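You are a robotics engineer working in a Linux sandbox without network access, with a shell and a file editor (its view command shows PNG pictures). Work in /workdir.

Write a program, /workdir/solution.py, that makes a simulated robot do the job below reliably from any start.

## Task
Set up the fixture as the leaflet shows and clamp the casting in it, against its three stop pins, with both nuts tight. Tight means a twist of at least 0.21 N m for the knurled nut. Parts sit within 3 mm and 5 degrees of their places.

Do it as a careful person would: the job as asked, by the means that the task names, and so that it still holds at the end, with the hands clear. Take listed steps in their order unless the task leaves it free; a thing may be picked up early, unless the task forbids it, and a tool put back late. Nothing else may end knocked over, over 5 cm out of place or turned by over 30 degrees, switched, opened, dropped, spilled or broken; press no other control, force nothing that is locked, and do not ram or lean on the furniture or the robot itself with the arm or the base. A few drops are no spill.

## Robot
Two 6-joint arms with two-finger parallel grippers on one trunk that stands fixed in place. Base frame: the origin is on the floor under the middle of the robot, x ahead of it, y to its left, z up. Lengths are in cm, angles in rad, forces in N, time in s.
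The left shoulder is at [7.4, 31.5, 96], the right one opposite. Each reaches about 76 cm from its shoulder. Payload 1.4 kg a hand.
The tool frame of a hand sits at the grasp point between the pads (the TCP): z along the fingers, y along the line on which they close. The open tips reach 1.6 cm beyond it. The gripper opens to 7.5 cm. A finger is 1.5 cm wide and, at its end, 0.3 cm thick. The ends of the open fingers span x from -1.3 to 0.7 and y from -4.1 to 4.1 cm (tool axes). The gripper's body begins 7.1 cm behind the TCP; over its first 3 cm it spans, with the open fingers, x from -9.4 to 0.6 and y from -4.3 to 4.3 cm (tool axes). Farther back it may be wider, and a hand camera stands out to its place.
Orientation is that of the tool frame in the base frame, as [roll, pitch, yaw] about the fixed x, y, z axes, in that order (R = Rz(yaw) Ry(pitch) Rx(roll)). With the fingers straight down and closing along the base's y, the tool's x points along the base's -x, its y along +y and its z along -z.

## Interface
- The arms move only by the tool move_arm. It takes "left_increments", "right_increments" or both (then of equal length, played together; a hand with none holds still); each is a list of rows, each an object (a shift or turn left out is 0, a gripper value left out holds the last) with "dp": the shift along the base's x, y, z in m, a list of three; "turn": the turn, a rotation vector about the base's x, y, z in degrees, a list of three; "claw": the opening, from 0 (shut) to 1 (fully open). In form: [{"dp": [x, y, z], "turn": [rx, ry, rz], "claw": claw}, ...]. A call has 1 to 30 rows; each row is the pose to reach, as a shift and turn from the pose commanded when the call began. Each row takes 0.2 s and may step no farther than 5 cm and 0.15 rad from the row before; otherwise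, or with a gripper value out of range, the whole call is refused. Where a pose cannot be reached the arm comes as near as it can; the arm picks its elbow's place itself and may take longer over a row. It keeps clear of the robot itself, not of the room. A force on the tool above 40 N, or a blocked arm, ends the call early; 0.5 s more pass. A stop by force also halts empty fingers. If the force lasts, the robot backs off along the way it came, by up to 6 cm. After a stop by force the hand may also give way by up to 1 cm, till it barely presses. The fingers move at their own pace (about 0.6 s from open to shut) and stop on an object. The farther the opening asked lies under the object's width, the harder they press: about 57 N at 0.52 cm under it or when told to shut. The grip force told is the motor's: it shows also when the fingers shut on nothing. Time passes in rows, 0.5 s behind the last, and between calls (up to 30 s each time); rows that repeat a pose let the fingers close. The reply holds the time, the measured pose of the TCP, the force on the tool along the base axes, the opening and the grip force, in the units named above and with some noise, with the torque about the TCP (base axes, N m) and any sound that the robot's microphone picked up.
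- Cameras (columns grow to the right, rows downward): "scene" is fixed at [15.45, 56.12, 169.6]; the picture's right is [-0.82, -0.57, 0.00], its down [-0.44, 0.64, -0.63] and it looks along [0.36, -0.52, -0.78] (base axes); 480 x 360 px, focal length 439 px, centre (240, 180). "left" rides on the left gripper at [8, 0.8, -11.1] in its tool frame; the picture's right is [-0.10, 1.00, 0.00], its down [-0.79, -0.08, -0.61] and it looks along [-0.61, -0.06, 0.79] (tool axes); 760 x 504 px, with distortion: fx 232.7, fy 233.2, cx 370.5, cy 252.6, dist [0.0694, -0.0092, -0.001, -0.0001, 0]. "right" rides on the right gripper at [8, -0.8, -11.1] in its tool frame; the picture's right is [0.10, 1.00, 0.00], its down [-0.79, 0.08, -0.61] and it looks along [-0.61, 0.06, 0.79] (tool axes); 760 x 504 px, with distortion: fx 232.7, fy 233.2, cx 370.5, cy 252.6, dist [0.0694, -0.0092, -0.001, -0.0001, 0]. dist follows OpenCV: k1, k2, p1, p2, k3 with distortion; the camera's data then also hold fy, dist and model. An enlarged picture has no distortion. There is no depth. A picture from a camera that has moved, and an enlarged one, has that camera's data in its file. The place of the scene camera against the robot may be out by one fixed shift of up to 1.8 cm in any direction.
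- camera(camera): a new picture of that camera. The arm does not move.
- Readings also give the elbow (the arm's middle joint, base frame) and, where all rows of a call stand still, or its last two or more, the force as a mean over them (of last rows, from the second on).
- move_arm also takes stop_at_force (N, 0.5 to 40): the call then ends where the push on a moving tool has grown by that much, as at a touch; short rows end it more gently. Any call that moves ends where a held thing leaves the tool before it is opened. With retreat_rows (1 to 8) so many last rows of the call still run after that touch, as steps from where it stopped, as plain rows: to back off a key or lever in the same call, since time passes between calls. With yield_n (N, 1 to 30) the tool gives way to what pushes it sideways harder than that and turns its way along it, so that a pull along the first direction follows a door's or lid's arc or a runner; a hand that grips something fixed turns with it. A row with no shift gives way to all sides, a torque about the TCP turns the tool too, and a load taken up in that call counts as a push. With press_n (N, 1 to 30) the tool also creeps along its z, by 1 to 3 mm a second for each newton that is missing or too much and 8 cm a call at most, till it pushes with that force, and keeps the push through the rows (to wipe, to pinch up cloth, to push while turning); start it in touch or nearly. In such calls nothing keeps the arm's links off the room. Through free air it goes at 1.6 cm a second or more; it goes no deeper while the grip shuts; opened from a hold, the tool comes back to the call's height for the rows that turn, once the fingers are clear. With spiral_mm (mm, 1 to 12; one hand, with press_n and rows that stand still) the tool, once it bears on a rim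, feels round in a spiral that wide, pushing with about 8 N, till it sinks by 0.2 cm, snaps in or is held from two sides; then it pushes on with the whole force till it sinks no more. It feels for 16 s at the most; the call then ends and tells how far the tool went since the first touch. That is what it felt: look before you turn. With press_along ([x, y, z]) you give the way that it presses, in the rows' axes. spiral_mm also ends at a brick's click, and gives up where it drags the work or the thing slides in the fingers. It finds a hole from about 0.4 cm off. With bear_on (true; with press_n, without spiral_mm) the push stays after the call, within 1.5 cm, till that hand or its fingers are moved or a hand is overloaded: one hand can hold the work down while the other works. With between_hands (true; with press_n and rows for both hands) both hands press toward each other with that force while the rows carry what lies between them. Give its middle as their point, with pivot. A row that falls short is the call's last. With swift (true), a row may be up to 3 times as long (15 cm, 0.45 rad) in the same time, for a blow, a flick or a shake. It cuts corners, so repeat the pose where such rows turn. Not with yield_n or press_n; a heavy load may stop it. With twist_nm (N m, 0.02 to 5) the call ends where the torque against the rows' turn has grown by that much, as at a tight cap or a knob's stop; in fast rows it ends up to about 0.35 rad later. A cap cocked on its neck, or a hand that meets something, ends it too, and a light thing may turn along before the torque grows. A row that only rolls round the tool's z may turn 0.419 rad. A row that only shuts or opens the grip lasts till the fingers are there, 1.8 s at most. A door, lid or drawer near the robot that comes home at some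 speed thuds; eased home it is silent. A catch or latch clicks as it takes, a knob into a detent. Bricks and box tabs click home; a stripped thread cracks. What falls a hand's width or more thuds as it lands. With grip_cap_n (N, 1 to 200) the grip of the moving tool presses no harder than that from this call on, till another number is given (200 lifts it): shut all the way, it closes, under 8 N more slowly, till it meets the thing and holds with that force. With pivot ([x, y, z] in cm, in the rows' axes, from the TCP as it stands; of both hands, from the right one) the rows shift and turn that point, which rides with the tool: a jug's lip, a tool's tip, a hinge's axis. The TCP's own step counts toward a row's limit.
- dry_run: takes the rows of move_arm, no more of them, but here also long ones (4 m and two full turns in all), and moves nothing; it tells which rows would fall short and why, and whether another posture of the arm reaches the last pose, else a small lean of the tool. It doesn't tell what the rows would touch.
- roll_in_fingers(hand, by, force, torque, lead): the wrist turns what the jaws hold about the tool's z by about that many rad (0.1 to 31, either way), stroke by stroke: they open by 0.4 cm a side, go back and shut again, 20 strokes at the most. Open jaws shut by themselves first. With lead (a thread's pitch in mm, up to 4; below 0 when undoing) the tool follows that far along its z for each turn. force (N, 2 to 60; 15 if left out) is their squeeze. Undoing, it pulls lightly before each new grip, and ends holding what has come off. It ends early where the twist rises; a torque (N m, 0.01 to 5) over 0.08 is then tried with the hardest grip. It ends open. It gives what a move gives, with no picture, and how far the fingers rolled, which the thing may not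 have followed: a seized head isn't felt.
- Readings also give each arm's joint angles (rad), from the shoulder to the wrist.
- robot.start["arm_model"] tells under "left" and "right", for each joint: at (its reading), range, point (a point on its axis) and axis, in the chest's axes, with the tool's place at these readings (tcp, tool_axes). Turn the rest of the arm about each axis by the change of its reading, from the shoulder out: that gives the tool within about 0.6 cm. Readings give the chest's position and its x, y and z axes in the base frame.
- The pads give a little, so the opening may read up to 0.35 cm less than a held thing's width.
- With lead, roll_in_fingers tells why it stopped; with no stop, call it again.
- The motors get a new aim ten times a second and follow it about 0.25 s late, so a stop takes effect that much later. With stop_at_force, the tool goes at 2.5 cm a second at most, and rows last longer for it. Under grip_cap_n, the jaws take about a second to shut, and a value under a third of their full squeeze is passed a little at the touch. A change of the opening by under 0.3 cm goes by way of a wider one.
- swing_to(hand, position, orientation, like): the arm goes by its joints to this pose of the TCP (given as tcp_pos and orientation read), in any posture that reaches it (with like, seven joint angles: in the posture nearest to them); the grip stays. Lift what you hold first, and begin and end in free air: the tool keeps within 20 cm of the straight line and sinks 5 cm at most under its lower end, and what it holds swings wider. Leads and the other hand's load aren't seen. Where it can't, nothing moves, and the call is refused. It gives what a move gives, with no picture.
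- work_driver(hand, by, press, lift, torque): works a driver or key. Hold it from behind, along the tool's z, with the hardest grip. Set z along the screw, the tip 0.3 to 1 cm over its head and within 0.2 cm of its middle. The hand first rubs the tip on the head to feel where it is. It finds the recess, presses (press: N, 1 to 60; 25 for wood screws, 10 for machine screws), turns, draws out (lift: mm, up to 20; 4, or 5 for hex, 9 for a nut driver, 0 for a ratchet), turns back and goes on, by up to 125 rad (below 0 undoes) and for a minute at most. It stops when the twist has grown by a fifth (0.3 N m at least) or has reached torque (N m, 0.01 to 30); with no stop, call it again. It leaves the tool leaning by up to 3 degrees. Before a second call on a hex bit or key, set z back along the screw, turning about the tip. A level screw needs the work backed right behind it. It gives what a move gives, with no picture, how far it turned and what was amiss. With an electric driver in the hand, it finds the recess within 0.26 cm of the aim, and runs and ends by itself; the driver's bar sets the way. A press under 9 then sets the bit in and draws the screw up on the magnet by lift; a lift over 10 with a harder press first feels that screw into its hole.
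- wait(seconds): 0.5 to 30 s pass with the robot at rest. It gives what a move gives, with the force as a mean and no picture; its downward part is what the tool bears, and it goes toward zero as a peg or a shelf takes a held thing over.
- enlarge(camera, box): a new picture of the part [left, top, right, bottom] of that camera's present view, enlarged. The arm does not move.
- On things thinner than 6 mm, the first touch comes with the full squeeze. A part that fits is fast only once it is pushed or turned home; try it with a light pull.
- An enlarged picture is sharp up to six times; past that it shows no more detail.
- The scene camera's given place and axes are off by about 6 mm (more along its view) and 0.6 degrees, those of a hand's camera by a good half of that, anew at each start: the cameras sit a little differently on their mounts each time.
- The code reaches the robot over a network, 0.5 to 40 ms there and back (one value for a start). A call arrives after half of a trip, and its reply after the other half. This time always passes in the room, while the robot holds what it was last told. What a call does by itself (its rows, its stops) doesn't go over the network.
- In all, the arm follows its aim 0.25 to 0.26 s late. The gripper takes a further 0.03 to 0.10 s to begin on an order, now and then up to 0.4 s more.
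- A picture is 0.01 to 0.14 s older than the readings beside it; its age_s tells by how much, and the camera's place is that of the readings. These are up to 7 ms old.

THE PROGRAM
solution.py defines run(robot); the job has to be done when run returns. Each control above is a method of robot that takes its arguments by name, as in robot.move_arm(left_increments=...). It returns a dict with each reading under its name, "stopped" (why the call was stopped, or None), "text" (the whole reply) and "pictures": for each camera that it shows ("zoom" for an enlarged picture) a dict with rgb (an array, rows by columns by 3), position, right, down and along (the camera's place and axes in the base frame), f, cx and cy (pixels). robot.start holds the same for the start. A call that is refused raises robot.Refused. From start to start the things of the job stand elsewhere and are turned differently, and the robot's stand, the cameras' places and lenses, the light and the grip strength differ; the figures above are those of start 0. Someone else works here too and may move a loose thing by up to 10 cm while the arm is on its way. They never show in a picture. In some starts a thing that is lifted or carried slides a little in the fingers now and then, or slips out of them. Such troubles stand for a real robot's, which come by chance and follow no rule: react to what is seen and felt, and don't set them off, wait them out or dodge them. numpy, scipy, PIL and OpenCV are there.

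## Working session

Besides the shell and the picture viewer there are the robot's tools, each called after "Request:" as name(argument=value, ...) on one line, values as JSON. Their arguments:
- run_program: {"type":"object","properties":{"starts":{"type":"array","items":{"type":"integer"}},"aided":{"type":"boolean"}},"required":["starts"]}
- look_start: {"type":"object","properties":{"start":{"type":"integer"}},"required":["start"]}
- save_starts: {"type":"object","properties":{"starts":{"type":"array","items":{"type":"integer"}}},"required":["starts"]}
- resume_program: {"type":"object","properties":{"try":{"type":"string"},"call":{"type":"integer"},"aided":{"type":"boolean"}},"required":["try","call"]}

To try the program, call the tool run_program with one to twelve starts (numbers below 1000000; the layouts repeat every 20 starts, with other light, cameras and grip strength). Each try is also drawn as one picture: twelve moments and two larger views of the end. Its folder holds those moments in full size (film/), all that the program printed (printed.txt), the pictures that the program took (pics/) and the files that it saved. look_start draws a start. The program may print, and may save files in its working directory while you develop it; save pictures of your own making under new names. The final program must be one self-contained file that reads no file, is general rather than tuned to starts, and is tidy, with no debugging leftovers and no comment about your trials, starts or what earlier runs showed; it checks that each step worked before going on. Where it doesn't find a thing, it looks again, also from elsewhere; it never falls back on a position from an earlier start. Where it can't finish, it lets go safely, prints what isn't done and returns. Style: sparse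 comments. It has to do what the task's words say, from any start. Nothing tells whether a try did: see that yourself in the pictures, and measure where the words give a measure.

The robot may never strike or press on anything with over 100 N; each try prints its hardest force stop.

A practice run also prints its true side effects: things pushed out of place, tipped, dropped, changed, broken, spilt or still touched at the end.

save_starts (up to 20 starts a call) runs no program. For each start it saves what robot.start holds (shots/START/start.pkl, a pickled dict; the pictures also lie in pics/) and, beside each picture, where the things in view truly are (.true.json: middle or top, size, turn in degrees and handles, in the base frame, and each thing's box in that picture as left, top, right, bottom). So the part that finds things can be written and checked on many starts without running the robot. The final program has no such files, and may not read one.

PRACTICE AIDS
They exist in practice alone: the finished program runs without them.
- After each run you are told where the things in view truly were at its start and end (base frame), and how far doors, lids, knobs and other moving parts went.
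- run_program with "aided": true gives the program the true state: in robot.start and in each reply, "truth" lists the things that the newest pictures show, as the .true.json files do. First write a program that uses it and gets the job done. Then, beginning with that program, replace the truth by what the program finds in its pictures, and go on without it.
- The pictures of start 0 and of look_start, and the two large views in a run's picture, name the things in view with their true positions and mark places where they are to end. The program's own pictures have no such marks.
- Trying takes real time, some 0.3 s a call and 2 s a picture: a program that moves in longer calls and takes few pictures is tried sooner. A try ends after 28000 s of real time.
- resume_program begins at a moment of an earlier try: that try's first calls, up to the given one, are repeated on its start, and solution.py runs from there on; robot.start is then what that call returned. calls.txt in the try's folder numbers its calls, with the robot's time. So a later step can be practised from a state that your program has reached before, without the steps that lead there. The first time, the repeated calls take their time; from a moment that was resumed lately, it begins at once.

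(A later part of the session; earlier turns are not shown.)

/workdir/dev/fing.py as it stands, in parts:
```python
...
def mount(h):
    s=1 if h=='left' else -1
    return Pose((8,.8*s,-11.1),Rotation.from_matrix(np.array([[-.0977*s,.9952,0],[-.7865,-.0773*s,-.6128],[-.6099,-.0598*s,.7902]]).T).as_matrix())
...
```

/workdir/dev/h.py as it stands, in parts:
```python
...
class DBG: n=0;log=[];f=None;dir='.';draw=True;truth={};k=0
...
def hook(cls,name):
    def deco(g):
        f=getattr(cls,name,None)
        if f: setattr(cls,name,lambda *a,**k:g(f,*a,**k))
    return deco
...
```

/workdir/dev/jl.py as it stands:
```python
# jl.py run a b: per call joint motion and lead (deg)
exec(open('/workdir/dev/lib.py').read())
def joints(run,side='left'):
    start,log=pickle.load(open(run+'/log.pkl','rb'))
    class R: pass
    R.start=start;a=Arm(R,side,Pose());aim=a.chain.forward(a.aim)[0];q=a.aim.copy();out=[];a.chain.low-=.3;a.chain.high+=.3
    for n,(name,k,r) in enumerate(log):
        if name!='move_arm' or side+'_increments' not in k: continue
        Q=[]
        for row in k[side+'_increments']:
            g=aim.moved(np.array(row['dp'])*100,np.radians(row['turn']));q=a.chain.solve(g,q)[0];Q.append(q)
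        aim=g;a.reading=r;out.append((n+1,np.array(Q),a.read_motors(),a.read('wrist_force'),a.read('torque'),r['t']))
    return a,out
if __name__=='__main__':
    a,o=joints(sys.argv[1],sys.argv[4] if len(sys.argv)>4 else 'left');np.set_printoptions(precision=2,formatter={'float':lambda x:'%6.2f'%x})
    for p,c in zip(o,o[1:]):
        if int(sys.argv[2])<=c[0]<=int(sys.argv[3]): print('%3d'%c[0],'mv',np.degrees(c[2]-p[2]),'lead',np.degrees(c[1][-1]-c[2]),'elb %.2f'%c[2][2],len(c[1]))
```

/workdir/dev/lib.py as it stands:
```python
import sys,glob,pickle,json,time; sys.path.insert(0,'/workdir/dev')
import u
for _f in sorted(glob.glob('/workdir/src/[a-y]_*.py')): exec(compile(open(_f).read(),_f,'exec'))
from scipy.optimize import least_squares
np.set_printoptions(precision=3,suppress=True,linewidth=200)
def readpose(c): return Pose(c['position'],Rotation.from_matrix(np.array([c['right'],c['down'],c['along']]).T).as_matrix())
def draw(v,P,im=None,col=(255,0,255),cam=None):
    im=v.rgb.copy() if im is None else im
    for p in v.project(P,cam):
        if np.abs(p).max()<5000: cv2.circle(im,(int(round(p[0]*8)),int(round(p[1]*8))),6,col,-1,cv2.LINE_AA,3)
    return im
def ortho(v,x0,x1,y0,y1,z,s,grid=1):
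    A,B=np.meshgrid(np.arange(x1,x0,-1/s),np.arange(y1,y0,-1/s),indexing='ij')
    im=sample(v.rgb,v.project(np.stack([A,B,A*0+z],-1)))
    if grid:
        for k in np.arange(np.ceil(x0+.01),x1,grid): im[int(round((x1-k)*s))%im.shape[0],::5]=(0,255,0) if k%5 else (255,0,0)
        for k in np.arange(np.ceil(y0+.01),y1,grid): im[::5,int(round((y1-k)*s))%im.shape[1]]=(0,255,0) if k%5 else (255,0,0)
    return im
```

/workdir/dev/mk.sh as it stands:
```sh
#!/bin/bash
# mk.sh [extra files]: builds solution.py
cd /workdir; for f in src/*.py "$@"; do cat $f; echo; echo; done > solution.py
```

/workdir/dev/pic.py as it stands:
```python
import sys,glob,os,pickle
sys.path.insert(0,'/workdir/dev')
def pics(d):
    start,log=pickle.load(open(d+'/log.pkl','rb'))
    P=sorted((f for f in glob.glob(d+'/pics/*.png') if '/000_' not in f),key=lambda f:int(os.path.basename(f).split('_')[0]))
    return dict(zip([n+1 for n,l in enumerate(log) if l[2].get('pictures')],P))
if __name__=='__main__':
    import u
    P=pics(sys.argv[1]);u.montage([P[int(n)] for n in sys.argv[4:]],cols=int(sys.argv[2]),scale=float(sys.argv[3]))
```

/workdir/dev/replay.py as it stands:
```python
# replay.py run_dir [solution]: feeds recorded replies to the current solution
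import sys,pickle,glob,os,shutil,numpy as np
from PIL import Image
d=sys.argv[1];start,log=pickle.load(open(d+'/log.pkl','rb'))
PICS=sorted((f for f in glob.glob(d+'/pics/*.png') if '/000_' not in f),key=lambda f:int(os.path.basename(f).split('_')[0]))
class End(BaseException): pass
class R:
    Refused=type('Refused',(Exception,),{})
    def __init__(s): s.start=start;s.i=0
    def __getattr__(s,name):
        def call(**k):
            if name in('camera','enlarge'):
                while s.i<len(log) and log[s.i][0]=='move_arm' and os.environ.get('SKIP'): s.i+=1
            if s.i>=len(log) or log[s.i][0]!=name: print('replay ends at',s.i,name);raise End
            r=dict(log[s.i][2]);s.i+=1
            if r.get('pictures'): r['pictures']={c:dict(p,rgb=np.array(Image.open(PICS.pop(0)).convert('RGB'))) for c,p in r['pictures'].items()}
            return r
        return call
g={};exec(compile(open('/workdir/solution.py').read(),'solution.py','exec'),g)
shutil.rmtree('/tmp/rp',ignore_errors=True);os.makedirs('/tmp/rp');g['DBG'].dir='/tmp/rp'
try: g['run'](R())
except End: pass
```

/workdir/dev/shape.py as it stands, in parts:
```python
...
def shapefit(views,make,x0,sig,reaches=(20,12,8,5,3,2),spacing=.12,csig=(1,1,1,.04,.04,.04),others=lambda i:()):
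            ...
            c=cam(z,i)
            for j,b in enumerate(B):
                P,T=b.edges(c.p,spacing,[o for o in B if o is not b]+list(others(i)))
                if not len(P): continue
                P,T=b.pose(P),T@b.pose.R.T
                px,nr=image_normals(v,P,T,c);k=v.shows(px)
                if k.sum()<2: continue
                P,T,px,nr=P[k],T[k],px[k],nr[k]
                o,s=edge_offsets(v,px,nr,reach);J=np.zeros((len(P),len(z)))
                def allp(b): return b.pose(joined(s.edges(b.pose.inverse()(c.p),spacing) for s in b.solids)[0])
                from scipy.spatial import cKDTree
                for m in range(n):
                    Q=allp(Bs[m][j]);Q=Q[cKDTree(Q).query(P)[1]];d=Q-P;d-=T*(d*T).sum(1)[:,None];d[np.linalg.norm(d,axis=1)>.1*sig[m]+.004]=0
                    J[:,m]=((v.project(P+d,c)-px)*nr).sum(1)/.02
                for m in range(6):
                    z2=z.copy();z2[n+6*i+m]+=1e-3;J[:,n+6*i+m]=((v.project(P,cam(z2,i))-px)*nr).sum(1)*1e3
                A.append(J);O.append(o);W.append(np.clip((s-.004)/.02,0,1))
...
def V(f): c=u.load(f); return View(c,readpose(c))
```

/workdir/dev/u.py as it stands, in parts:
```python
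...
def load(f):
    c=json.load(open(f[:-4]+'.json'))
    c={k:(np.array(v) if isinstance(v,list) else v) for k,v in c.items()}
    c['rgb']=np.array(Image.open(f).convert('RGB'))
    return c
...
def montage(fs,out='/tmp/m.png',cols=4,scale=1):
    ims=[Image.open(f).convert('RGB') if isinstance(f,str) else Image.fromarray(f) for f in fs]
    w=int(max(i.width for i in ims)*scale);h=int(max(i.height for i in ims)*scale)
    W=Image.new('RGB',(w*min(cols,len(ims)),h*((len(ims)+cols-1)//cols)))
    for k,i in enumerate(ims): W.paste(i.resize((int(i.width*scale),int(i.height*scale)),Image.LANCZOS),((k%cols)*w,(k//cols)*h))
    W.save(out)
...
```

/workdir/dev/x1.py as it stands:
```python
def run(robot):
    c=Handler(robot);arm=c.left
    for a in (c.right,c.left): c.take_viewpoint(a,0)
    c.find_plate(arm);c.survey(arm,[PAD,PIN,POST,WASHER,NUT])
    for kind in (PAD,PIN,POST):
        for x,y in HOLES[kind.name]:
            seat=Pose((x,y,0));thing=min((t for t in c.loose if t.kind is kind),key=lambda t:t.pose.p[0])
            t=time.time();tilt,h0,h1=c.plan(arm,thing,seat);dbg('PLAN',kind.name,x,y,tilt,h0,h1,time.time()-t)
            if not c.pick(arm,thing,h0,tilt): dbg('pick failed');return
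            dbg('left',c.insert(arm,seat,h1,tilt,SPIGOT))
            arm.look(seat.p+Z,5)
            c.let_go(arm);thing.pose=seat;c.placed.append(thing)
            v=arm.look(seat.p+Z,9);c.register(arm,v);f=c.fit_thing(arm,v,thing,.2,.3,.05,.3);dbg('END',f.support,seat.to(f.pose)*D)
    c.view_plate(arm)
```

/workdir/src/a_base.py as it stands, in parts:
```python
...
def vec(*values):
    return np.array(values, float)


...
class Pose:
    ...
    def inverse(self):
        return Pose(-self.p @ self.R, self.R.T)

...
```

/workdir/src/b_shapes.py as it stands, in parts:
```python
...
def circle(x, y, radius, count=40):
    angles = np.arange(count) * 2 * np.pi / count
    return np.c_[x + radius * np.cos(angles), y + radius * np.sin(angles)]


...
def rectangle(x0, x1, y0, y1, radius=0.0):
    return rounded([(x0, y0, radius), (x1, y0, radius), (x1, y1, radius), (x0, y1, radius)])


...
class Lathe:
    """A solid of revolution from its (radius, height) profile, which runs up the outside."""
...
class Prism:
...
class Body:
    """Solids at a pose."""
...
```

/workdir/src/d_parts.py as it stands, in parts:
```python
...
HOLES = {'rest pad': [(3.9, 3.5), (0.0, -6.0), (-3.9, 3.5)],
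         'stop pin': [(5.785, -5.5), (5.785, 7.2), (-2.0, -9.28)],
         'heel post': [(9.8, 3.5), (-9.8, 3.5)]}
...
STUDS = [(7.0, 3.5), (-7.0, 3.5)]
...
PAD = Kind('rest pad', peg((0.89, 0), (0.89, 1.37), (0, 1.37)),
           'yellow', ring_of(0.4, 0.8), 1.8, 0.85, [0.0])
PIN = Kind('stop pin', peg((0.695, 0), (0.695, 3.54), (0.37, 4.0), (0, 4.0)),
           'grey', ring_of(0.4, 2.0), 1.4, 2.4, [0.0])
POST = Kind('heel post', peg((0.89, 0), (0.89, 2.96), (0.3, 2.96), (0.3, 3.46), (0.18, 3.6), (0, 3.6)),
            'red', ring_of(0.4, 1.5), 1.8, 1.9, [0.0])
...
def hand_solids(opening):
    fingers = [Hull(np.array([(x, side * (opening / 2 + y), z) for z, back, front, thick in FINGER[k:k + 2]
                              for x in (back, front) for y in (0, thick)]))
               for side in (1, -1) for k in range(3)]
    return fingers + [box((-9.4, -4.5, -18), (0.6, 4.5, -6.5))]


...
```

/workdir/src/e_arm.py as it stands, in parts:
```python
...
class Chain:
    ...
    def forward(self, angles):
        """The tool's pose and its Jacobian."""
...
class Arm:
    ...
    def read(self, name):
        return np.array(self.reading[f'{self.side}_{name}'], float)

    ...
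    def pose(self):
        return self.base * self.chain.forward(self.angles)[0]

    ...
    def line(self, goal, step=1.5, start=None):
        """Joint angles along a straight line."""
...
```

View /tmp/m.png

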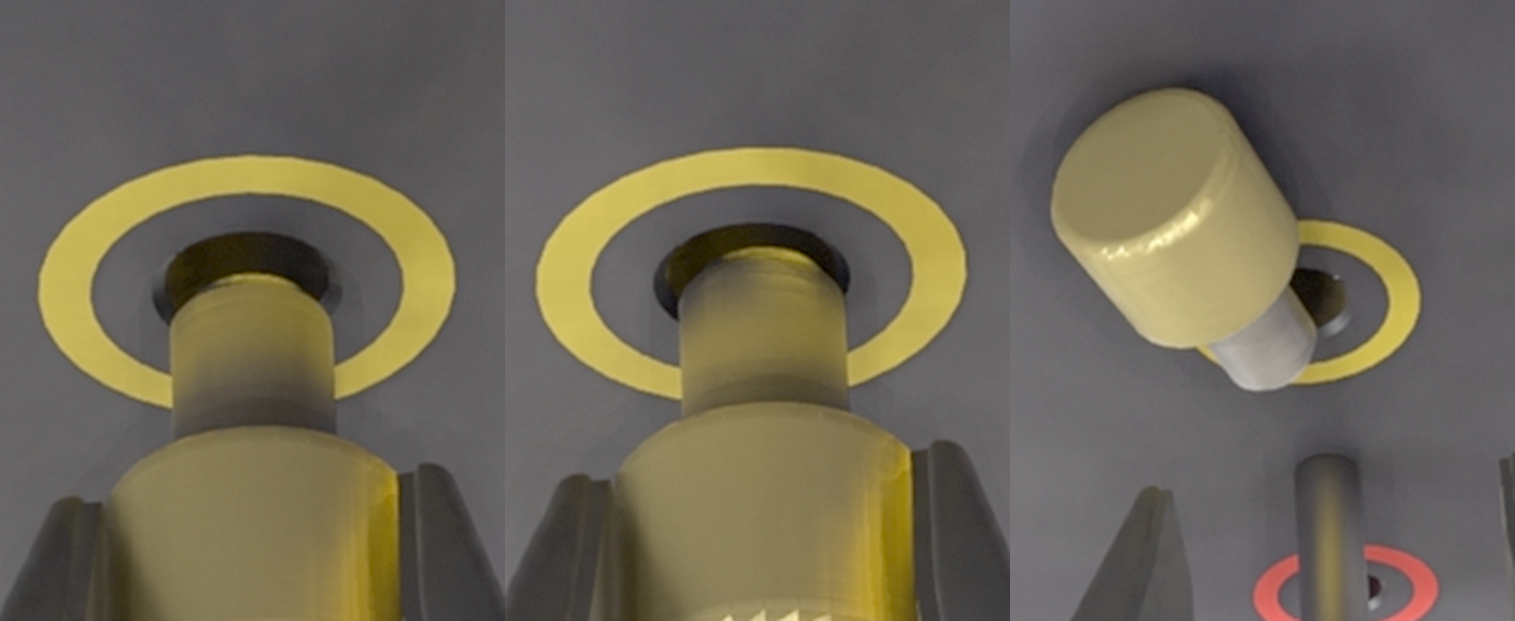

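```bash
cd /workdir; sed -i 's/edge_offsets(v,px,nr,reach)/edge_offsets(v,px,nr,reach,np.zeros(len(px),bool))/' dev/shape.py
cat >> dev/h.py <<'E'
DBG.views={}
@hook(Arm,'look')
def _(f,arm,*a,**k):
    v=f(arm,*a,**k)
    if os.environ.get('KEEP'): DBG.views[DBG.n]=(v,arm)
    return v
E
cat >> dev/replay.py <<'E'
if os.environ.get('KEEP'):
    pickle.dump({n:(v.pose.p,v.pose.R) for n,(v,a) in g['DBG'].views.items()}|{a.side:(a.mount.p,a.mount.R) for v,a in g['DBG'].views.values()},open(d+'/views.pkl','wb'))
E
dev/mk.sh dev/x1.py dev/h.py; time KEEP=1 python dev/replay.py runs/010_start0; tail -3 /tmp/rp/dbg.txt | cut -c1-150
```

```text
291  reg l True 0.75 430 [ 0.   -0.05 -0.01 -0.02 -0.02 -0.05]
291 END 0.0 [-0.11  0.03  0.02  2.44  0.93 -0.  ]
293  reg l True 0.86 300 [ 0.01 -0.03  0.13 -0.13 -0.09 -0.09]
real	1m15.724s
user	1m7.160s
sys	0m1.801s
```

```bash
cd /workdir; cat > /tmp/t.py <<'E'
exec(open('dev/lib.py').read());exec(open('dev/shape.py').read())
from pic import pics
d='runs/010_start0';P=pics(d);W=pickle.load(open(d+'/views.pkl','rb'))
def VV(n): v=V(P[n]);v.pose=Pose(*W[n]);return v
mount=Pose(*W['left'])
ims=[]
# plate details
vs=[VV(n) for n in (58,132,293,24)]
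def make(x):
    r0,r1,hw,hh,sr,st,sc,sq,pr,ph,ir,ih=x
    pl=Prism(rectangle(-hw,hw,-hh,hh),-2,0,marks=[circle(a,b,r) for hs in HOLES.values() for a,b in hs for r in (r0,r1)])
    stud=Lathe([(0,0),(sr,0),(sr,st-sc),(sq,st),(0,st)])
    return [Body([pl],Pose())]+[Body([stud],Pose((a,b,0))) for a,b in STUDS]+[Body([Lathe([(0,0),(pr,0),(pr,ph),(0,ph)])],Pose((0,-6,0))),Body([Lathe([(0,0),(ir,0),(ir,ih-.46),(.37,ih),(0,ih)])],Pose((5.785,-5.5,0)))]
x,im=shapefit(vs,make,[.92,1.27,12,12.5,.38,6.35,.15,.25,.89,1.37,.695,4],[.02,.02,.1,.1,.03,.1,.05,.05,.03,.05,.03,.05],(5,4,3,2,2),.15,csig=(.1,.1,.1,.01,.01,.01),others=lambda i:[Body(hand_solids([3.,2.6,3.,1.6][i])[:6],vs[i].pose*mount.inverse())])
ims+=im[:2]
for n,kind,at in ((50,PAD,(-.23,-5.89,1.66)),(52,PAD,(0,-6,1.72)),(120,PIN,(5.8,-5.5,1.9)),(279,POST,(-9.8,3.5,1.9))):
    v=VV(n);hand=Body(hand_solids(round(kind.width-.14,1))[:6],v.pose*mount.inverse())
    top={PAD:[(.9,0),(.9,1.38),(0,1.38)],PIN:[(.7,0),(.7,3.54),(.37,4),(0,4)],POST:[(.9,0),(.9,2.97),(.3,2.97),(.3,3.46),(.18,3.6),(0,3.6)]}[kind]
    def make(x):
        r,rt,c,L=x
        return [Body([Lathe([(0,-L),(rt,-L),(r,c-L),(r,0)]+top)],Pose(at))]
    p=v.pose;x,im=shapefit([v],make,[.49,.33,.18,1.4],[.03,.05,.05,.01],(14,10,8,5,4,3,2,2),.06,csig=(.6,.6,.6,.04,.04,.04),others=lambda i:[hand]);ims+=im
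    print('   tip',(p*v.pose.inverse())(vec(*at)-1.4*Z))
u.montage(ims,cols=3,scale=.66)
E
python /tmp/t.py
```

```text
x [ 0.936  1.26  11.926 12.444  0.388  6.351  0.149  0.243  0.897  1.351  0.693  4.02 ] 
sd [0.003 0.003 0.013 0.008 0.007 0.034 0.037 0.034 0.004 0.011 0.004 0.011] med 0.15365662035176958
 cam [ 0.067 -0.055 -0.004] [ 0.172  0.059 -0.066]
 cam [ 0.088 -0.019 -0.036] [ 0.01   0.129 -0.037]
 cam [ 0.093 -0.017 -0.065] [ 0.014  0.112 -0.027]
 cam [0.087 0.002 0.005] [-0.033  0.209 -0.028]
x [0.485 0.366 0.152 1.403] 
sd [0.004 0.017 0.016 0.009] med 0.4148693554538926
 cam [-0.338  0.262 -0.186] [-1.04  -0.828 -0.038]
   tip [-0.025 -5.972  0.142]
x [0.48  0.359 0.147 1.403] 
sd [0.004 0.017 0.012 0.009] med 0.362394919421726
 cam [-0.214  0.137  0.032] [ 0.001 -0.429 -0.202]
   tip [ 0.175 -6.104  0.216]
x [0.477 0.334 0.172 1.402] 
sd [0.005 0.035 0.02  0.009] med 0.6542933657526342
 cam [ 0.361 -0.237 -0.637] [-1.018 -1.473 -0.243]
   tip [ 5.26  -5.068  0.7  ]
x [0.488 0.36  0.153 1.402] 
sd [0.006 0.022 0.022 0.01 ] med 0.6175299232202025
 cam [-0.248 -0.029  0.203] [ 0.162  0.912 -0.196]
   tip [-9.329  3.529  0.481]
```

View /tmp/m.png

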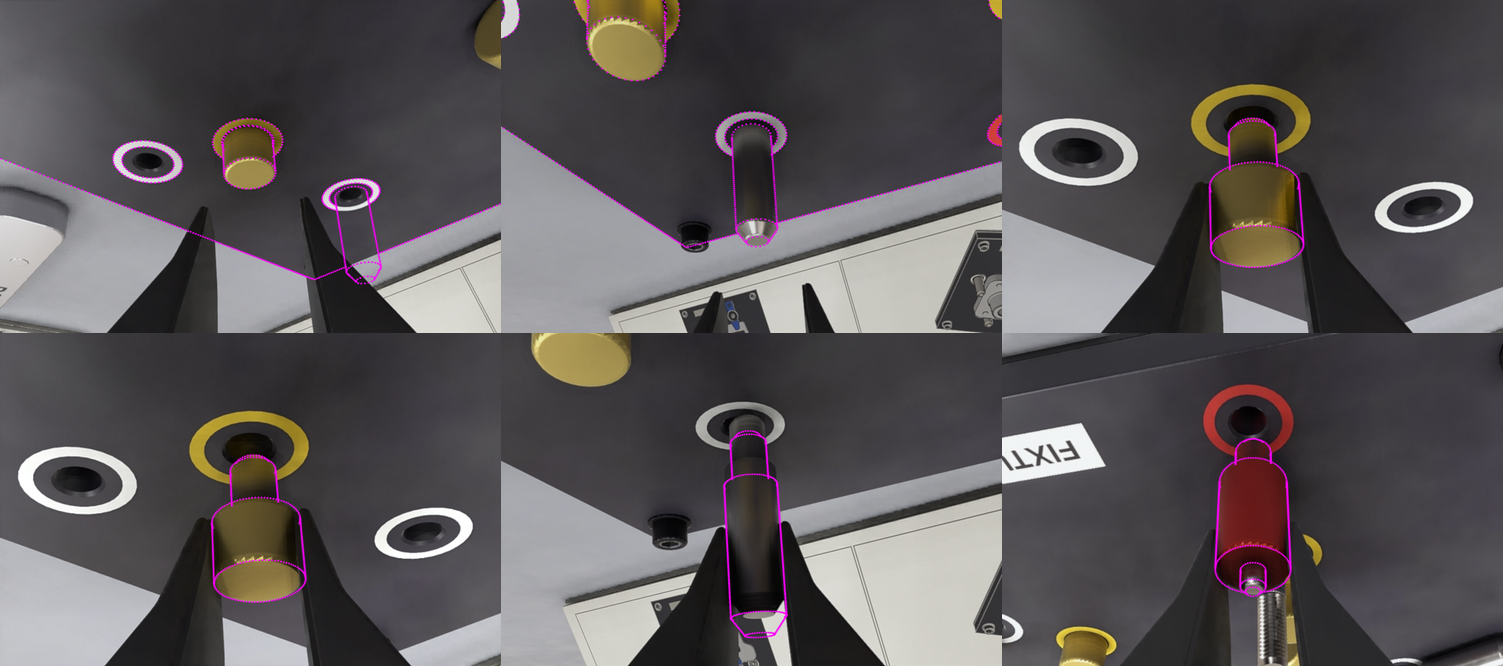

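```bash
cd /workdir; cat > /tmp/t.py <<'E'
__name__='x';exec(open('dev/jl.py').read())
a,o=joints('runs/010_start0')
L=np.array([c[1][-1]-c[2] for c in o]);Q=np.array([c[2] for c in o])
Js=np.array([a.chain.forward(q)[1] for q in Q]);Ja=np.array([a.chain.forward(c[1][-1])[1] for c in o])
W=np.array([np.r_[c[3],c[4]*100] for c in o]);T=-np.einsum('nij,ni->nj',Js,W)/100
Ji=np.linalg.inv(Ja)
for use in (0,1):
    def res(x): return np.degrees(L+use*Ji@x[6:12]-T/x[:6]).ravel()
    r=least_squares(res,np.r_[80,80,80,20,10,10,np.zeros(6)],loss='soft_l1',f_scale=.1,x_scale=np.r_[[10]*6,.1,.1,.1,.01,.01,.01]);R=r.fun.reshape(-1,6)
    print(r.x,'\n',1.48*np.median(np.abs(R),0),R.std(0))
k=np.argsort(-np.abs(R[:,2]))[:10]
for i in sorted(k): print(o[i][0],R[i],Q[i,2],o[i][1][-1][2])
L2=L+Ji@r.x[6:12];M=np.diff(Q,axis=0);ims=[]
for j in range(6):
    im=np.full((260,400,3),255,np.uint8);cv2.line(im,(0,130),(400,130),(0,0,0));cv2.line(im,(200,0),(200,260),(0,0,0))
    for y in(-2,-1,1,2): cv2.line(im,(0,130-y*55),(400,130-y*55),(200,200,200))
    for i in range(len(M)):
        m=np.degrees(M[i,j]);cv2.circle(im,(int(200+np.arcsinh(m*10)*28),int(130-55*np.degrees(L2[i+1,j]))),2,(255,0,0) if Q[i+1,2]<1 else (0,0,255),-1)
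    ims.append(im)
u.montage(ims,cols=3)
E
python /tmp/t.py
```

```text
[  173.047   124.47    403.676 68305.863 23392.721    47.722     0.        0.        0.        0.        0.        0.   ] 
 [0.229 1.031 0.476 0.616 0.35  0.306] [0.211 0.877 0.709 0.765 0.322 0.264]
[    196.361     152.097     416.645   10370.43  1161395.86       48.073      -0.122       0.002       0.156       0.001       0.003       0.   ] 
 [0.219 0.965 0.453 0.44  0.353 0.317] [0.212 0.87  0.713 0.766 0.324 0.269]
23 [ 0.323  2.462 -3.251  1.688  0.199  0.346] 0.5272062360951316 0.4668447565389639
30 [-0.012 -1.107  3.229 -1.739 -0.173 -0.388] 0.511184437431346 0.5602158962069674
34 [ 0.271 -1.079  1.663 -2.351  0.195  0.076] 0.8133354620218027 0.8488034102831619
36 [ 0.371  0.811  2.199 -2.423  0.187 -0.006] 0.8121537327125713 0.8488034102831619
128 [-0.075 -0.037  1.973 -3.715 -0.367 -0.279] 0.8053033256999195 0.8408256235480204
130 [-0.377  1.871  2.803 -4.334 -0.361 -0.441] 0.7993931987151426 0.8408256235480204
181 [-0.117 -0.371 -1.714  1.597  0.273 -0.063] 0.8639657154646984 0.8307495261379164
264 [-0.125  1.953 -2.477  0.691  0.247 -0.153] 0.4715021025553908 0.41781908421387604
275 [-0.132  0.596 -1.657  1.132  0.139 -0.232] 0.5739148272313429 0.5391966444675154
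292 [-0.153  1.287 -1.664  0.999 -0.221 -0.602] 0.4118283079273313 0.3969107605194742
```

View /tmp/m.png

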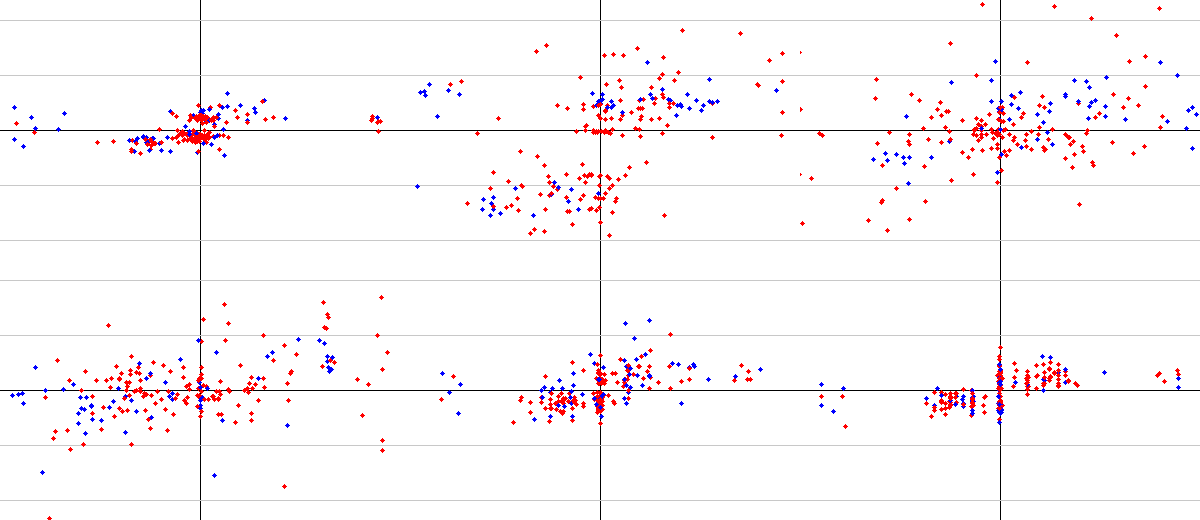

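```bash
cd /workdir; ls; ls src dev runs; wc -l src/*.py dev/*.py; cat dev/mk.sh
```

```text
dev
pics
runs
shots
solution.py
src
start0
dev:
ba.py
base0.py
fing.py
h.py
jl.py
kin.py
lib.py
mk.sh
mont.py
pic.py
replay.py
shape.py
u.py
x1.py

runs:
002_start12
003_start0
004_start0
004_start1
004_start10
004_start13
004_start14
004_start17
004_start19
004_start2
004_start3
004_start5
004_start7
004_start9
005_start0
006_start0
007_start0
008_start0
008_start11
008_start12
008_start4
008_start5
008_start9
009_start12
009_start5
009_start9
010_start0

src:
a_base.py
b_shapes.py
c_vision.py
d_parts.py
e_arm.py
f_sight.py
g_hands.py
   87 src/a_base.py
  165 src/b_shapes.py
  197 src/c_vision.py
  167 src/d_parts.py
  275 src/e_arm.py
  165 src/f_sight.py
  116 src/g_hands.py
   66 dev/ba.py
   56 dev/base0.py
   51 dev/fing.py
   74 dev/h.py
   17 dev/jl.py
   33 dev/kin.py
   18 dev/lib.py
    3 dev/mont.py
    9 dev/pic.py
   24 dev/replay.py
   44 dev/shape.py
   43 dev/u.py
   14 dev/x1.py
 1624 total
#!/bin/bash
# mk.sh [extra files]: builds solution.py
cd /workdir; for f in src/*.py "$@"; do cat $f; echo; echo; done > solution.py
```

```bash
cd /workdir; cat src/a_base.py src/b_shapes.py
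```

```text
"""Sets up the casting fixture as its leaflet shows and clamps the casting in it.

Lengths are in cm. The world frame is the fixture plate's: its origin lies in the middle of the
plate's face, z points up and x runs from the near stud to the far one.
"""
import functools
import itertools

import cv2
import numpy as np
from scipy.optimize import least_squares
from scipy.spatial import ConvexHull
from scipy.spatial.transform import Rotation

X, Y, Z = np.eye(3)


class Trouble(Exception):
    """A step did not work out."""


def vec(*values):
    return np.array(values, float)


def unit(v):
    return v / (np.linalg.norm(v, axis=-1, keepdims=True) + 1e-12)


def norm(v):
    return float(np.linalg.norm(v))


def rot(w):
    return cv2.Rodrigues(np.array(w, float))[0]


def rotvec(matrix):
    return Rotation.from_matrix(matrix).as_rotvec()


def frame(*axes):
    return Rotation.from_matrix(np.transpose(axes)).as_matrix()


def yawed(degrees):
    return rot(Z * np.radians(degrees))


def wrap(degrees):
    return (degrees + 180.0) % 360.0 - 180.0


def bearing(v):
    return float(np.degrees(np.arctan2(v[1], v[0])))


class Pose:
    def __init__(self, p=(0, 0, 0), R=np.eye(3)):
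        self.p, self.R = np.array(p, float), R

    def __call__(self, points):
        return np.asarray(points, float) @ self.R.T + self.p

    def __mul__(self, other):
        return Pose(self(other.p), self.R @ other.R)

    def inverse(self):
        return Pose(-self.p @ self.R, self.R.T)

    def moved(self, shift, turn=(0, 0, 0)):
        return Pose(self.p + shift, rot(turn) @ self.R)

    def to(self, other):
        """The shift and turn that lead from this pose to the other."""
        return np.r_[other.p - self.p, rotvec(other.R @ self.R.T)]

    def turned_about(self, point, turn):
        return Pose(point + rot(turn) @ (self.p - point), rot(turn) @ self.R)

    @property
    def yaw(self):
        return bearing(self.R[:, 0])

    @property
    def lean(self):
        return float(np.degrees(np.arccos(np.clip(self.R[2, 2], -1, 1))))
# ---------------------------------------------------------------- shapes

def circle(x, y, radius, count=40):
    angles = np.arange(count) * 2 * np.pi / count
    return np.c_[x + radius * np.cos(angles), y + radius * np.sin(angles)]


def rounded(corners):
    """A polygon from (x, y, radius) corners."""
    points = []
    for before, corner, after in zip(np.roll(corners, 1, 0), np.array(corners), np.roll(corners, -1, 0)):
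        a, b = unit(before[:2] - corner[:2]), unit(after[:2] - corner[:2])
        half = np.arccos(a @ b) / 2
        middle = corner[:2] + unit(a + b) * corner[2] / np.sin(half)
        first, last = (corner[:2] + v * corner[2] / np.tan(half) - middle for v in (a, b))
        points += [middle + corner[2] * unit(first + t * (last - first))
                   for t in np.linspace(0, 1, 7 if corner[2] else 1)]
    return np.array(points)


def rectangle(x0, x1, y0, y1, radius=0.0):
    return rounded([(x0, y0, radius), (x1, y0, radius), (x1, y1, radius), (x0, y1, radius)])


def trace(polygon, height, spacing):
    """Points at even steps round a polygon, with their tangents."""
    sides = np.roll(polygon, -1, 0) - polygon
    lengths = np.linalg.norm(sides, axis=1)
    ends = np.cumsum(lengths)
    count = max(int(ends[-1] / spacing), 14)
    at = (np.arange(count) + 0.5) * ends[-1] / count
    side = np.searchsorted(ends, at)
    tangents = unit(sides[side])
    points = polygon[side] + tangents * (at - ends[side] + lengths[side])[:, None]
    return np.c_[points, np.full(count, height)], np.c_[tangents, np.zeros(count)]


def segment(a, b, spacing):
    count = max(int(norm(b - a) / spacing), 1)
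    return a + (b - a) * ((np.arange(count) + 0.5) / count)[:, None], np.tile(unit(b - a), (count, 1))


def joined(curves):
    curves = list(curves) + [(np.zeros((0, 3)), np.zeros((0, 3)))]
    return np.vstack([c[0] for c in curves]), np.vstack([c[1] for c in curves])


class Region:
    """Signed distances to a polygon with holes."""

    def __init__(self, outline, holes=()):
        self.low = outline.min(0) - 1
        self.cell = max(np.ptp(outline, axis=0).max() / 500, 0.015)
        size = ((outline.max(0) + 1 - self.low) / self.cell).astype(int) + 1
        mask = np.zeros(size[::-1], np.uint8)
        for polygon, value in [(outline, 1)] + [(hole, 0) for hole in holes]:
            cv2.fillPoly(mask, [np.round((polygon - self.low) / self.cell * 16).astype(np.int32)], value, shift=4)
        outside, inside = (cv2.distanceTransform(m, cv2.DIST_L2, 5) for m in (1 - mask, mask))
        self.map = (outside - inside + mask) * self.cell

    def distance(self, u, v):
        u, v = (u - self.low[0]) / self.cell, (v - self.low[1]) / self.cell
        i, j = np.clip(v, 0, self.map.shape[0] - 1), np.clip(u, 0, self.map.shape[1] - 1)
        return self.map[(i + 0.5).astype(int), (j + 0.5).astype(int)] + np.hypot(i - v, j - u) * self.cell


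class Lathe:
    """A solid of revolution from its (radius, height) profile, which runs up the outside."""

    def __init__(self, profile, at=(0, 0)):
        self.profile, self.at = np.array(profile, float), vec(*at, 0)
        bore = self.profile.copy()
        bore[bore[:, 0] == 0, 0] = -1
        self.region = Region(bore)
        radius, low, high = self.profile[:, 0].max(), self.profile[:, 1].min(), self.profile[:, 1].max()
        self.bounds = self.at + vec(-radius, -radius, low), self.at + vec(radius, radius, high)

    def distance(self, points):
        points = points - self.at
        return self.region.distance(np.hypot(points[..., 0], points[..., 1]), points[..., 2])

    def edges(self, eye, spacing):
        curves, eye = [], eye - self.at
        for (r0, z0), (r1, z1) in zip(self.profile, np.roll(self.profile, -1, 0)):
            if r0 > 0:
                curves.append(trace(circle(0, 0, r0, 90), z0, spacing))
            if r0 > 0 and z1 - z0 > 0.2:
                graze = (r0 + (r1 - r0) / (z1 - z0) * (eye[2] - z0)) / max(norm(eye[:2]), 1e-6)
                for side in (1, -1) if abs(graze) < 0.9 else ():
                    out = yawed(bearing(eye) + side * np.degrees(np.arccos(graze)))[:, 0]
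                    curves.append(segment(r0 * out + z0 * Z, r1 * out + z1 * Z, spacing / 2))
        points, tangents = joined(curves)
        return points + self.at, tangents


class Prism:
    def __init__(self, outline, low, high, holes=(), marks=()):
        self.outline, self.low, self.high = np.array(outline, float), low, high
        self.drawn = [self.outline, *holes, *marks]
        self.region = Region(self.outline, holes)
        self.bounds = vec(*self.outline.min(0), low), vec(*self.outline.max(0), high)

    def distance(self, points):
        flat = self.region.distance(points[..., 0], points[..., 1])
        upright = np.maximum(self.low - points[..., 2], points[..., 2] - self.high)
        return np.where((flat > 0) & (upright > 0), np.hypot(flat, upright), np.maximum(flat, upright))

    def edges(self, eye, spacing):
        curves = [trace(polygon, self.high, spacing) for polygon in self.drawn]
        curves.append(trace(self.outline, self.low, spacing * 1.5))
        sides = unit(np.roll(self.outline, -1, 0) - self.outline)
        for corner, a, b in zip(self.outline, sides, np.roll(sides, 1, 0)):
            if a @ b < 0.6:
                curves.append(segment(vec(*corner, self.low), vec(*corner, self.high), spacing))
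        return joined(curves)


class Hull:
    def __init__(self, points):
        self.planes = np.unique(ConvexHull(points).equations.round(4), axis=0)
        self.points, self.bounds = points, (points.min(0), points.max(0))

    def distance(self, points):
        return (points @ self.planes[:, :3].T + self.planes[:, 3]).max(-1)


class Body:
    """Solids at a pose."""

    def __init__(self, solids, pose):
        self.solids, self.pose = solids, pose

    def distance(self, points):
        local = self.pose.inverse()(points)
        return np.min([solid.distance(local) for solid in self.solids], 0)

    def corners(self):
        return self.pose([c for solid in self.solids for c in itertools.product(*zip(*solid.bounds))])

    def wires(self):
        """Points on the body's edges and round its sides."""
        return self.pose(joined(solid.edges(eye, 0.5) for solid in self.solids for eye in (99 * X, 99 * Y))[0])

    def hides(self, points, eye, margin):
        inverse = self.pose.inverse()
        points = inverse(points)
        rays = inverse(eye) - points
        hidden = np.zeros(len(points), bool)
        for solid in self.solids:
            with np.errstate(divide='ignore', invalid='ignore'):
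                a, b = (solid.bounds[0] - 0.3 - points) / rays, (solid.bounds[1] + 0.3 - points) / rays
            near, far = np.minimum(a, b).max(1).clip(0), np.maximum(a, b).min(1).clip(None, 1)
            met = np.flatnonzero((near < far) & ~hidden)
            steps = near[met, None] + (far - near)[met, None] * np.linspace(0, 1, 22) ** 1.5
            hidden[met] = solid.distance(points[met, None] + rays[met, None] * steps[..., None]).min(1) < margin
        return hidden

    def edges(self, eye, spacing, others=(), margin=-0.03):
        """The edges that can be seen from the eye, in the body's own frame."""
        local = self.pose.inverse()(eye)
        points, tangents = joined(solid.edges(local, spacing) for solid in self.solids)
        for body in (self, *others):
            seen = ~body.hides(self.pose(points), eye, -0.025 if body is self else margin)
            points, tangents = points[seen], tangents[seen]
        return points, tangents
```

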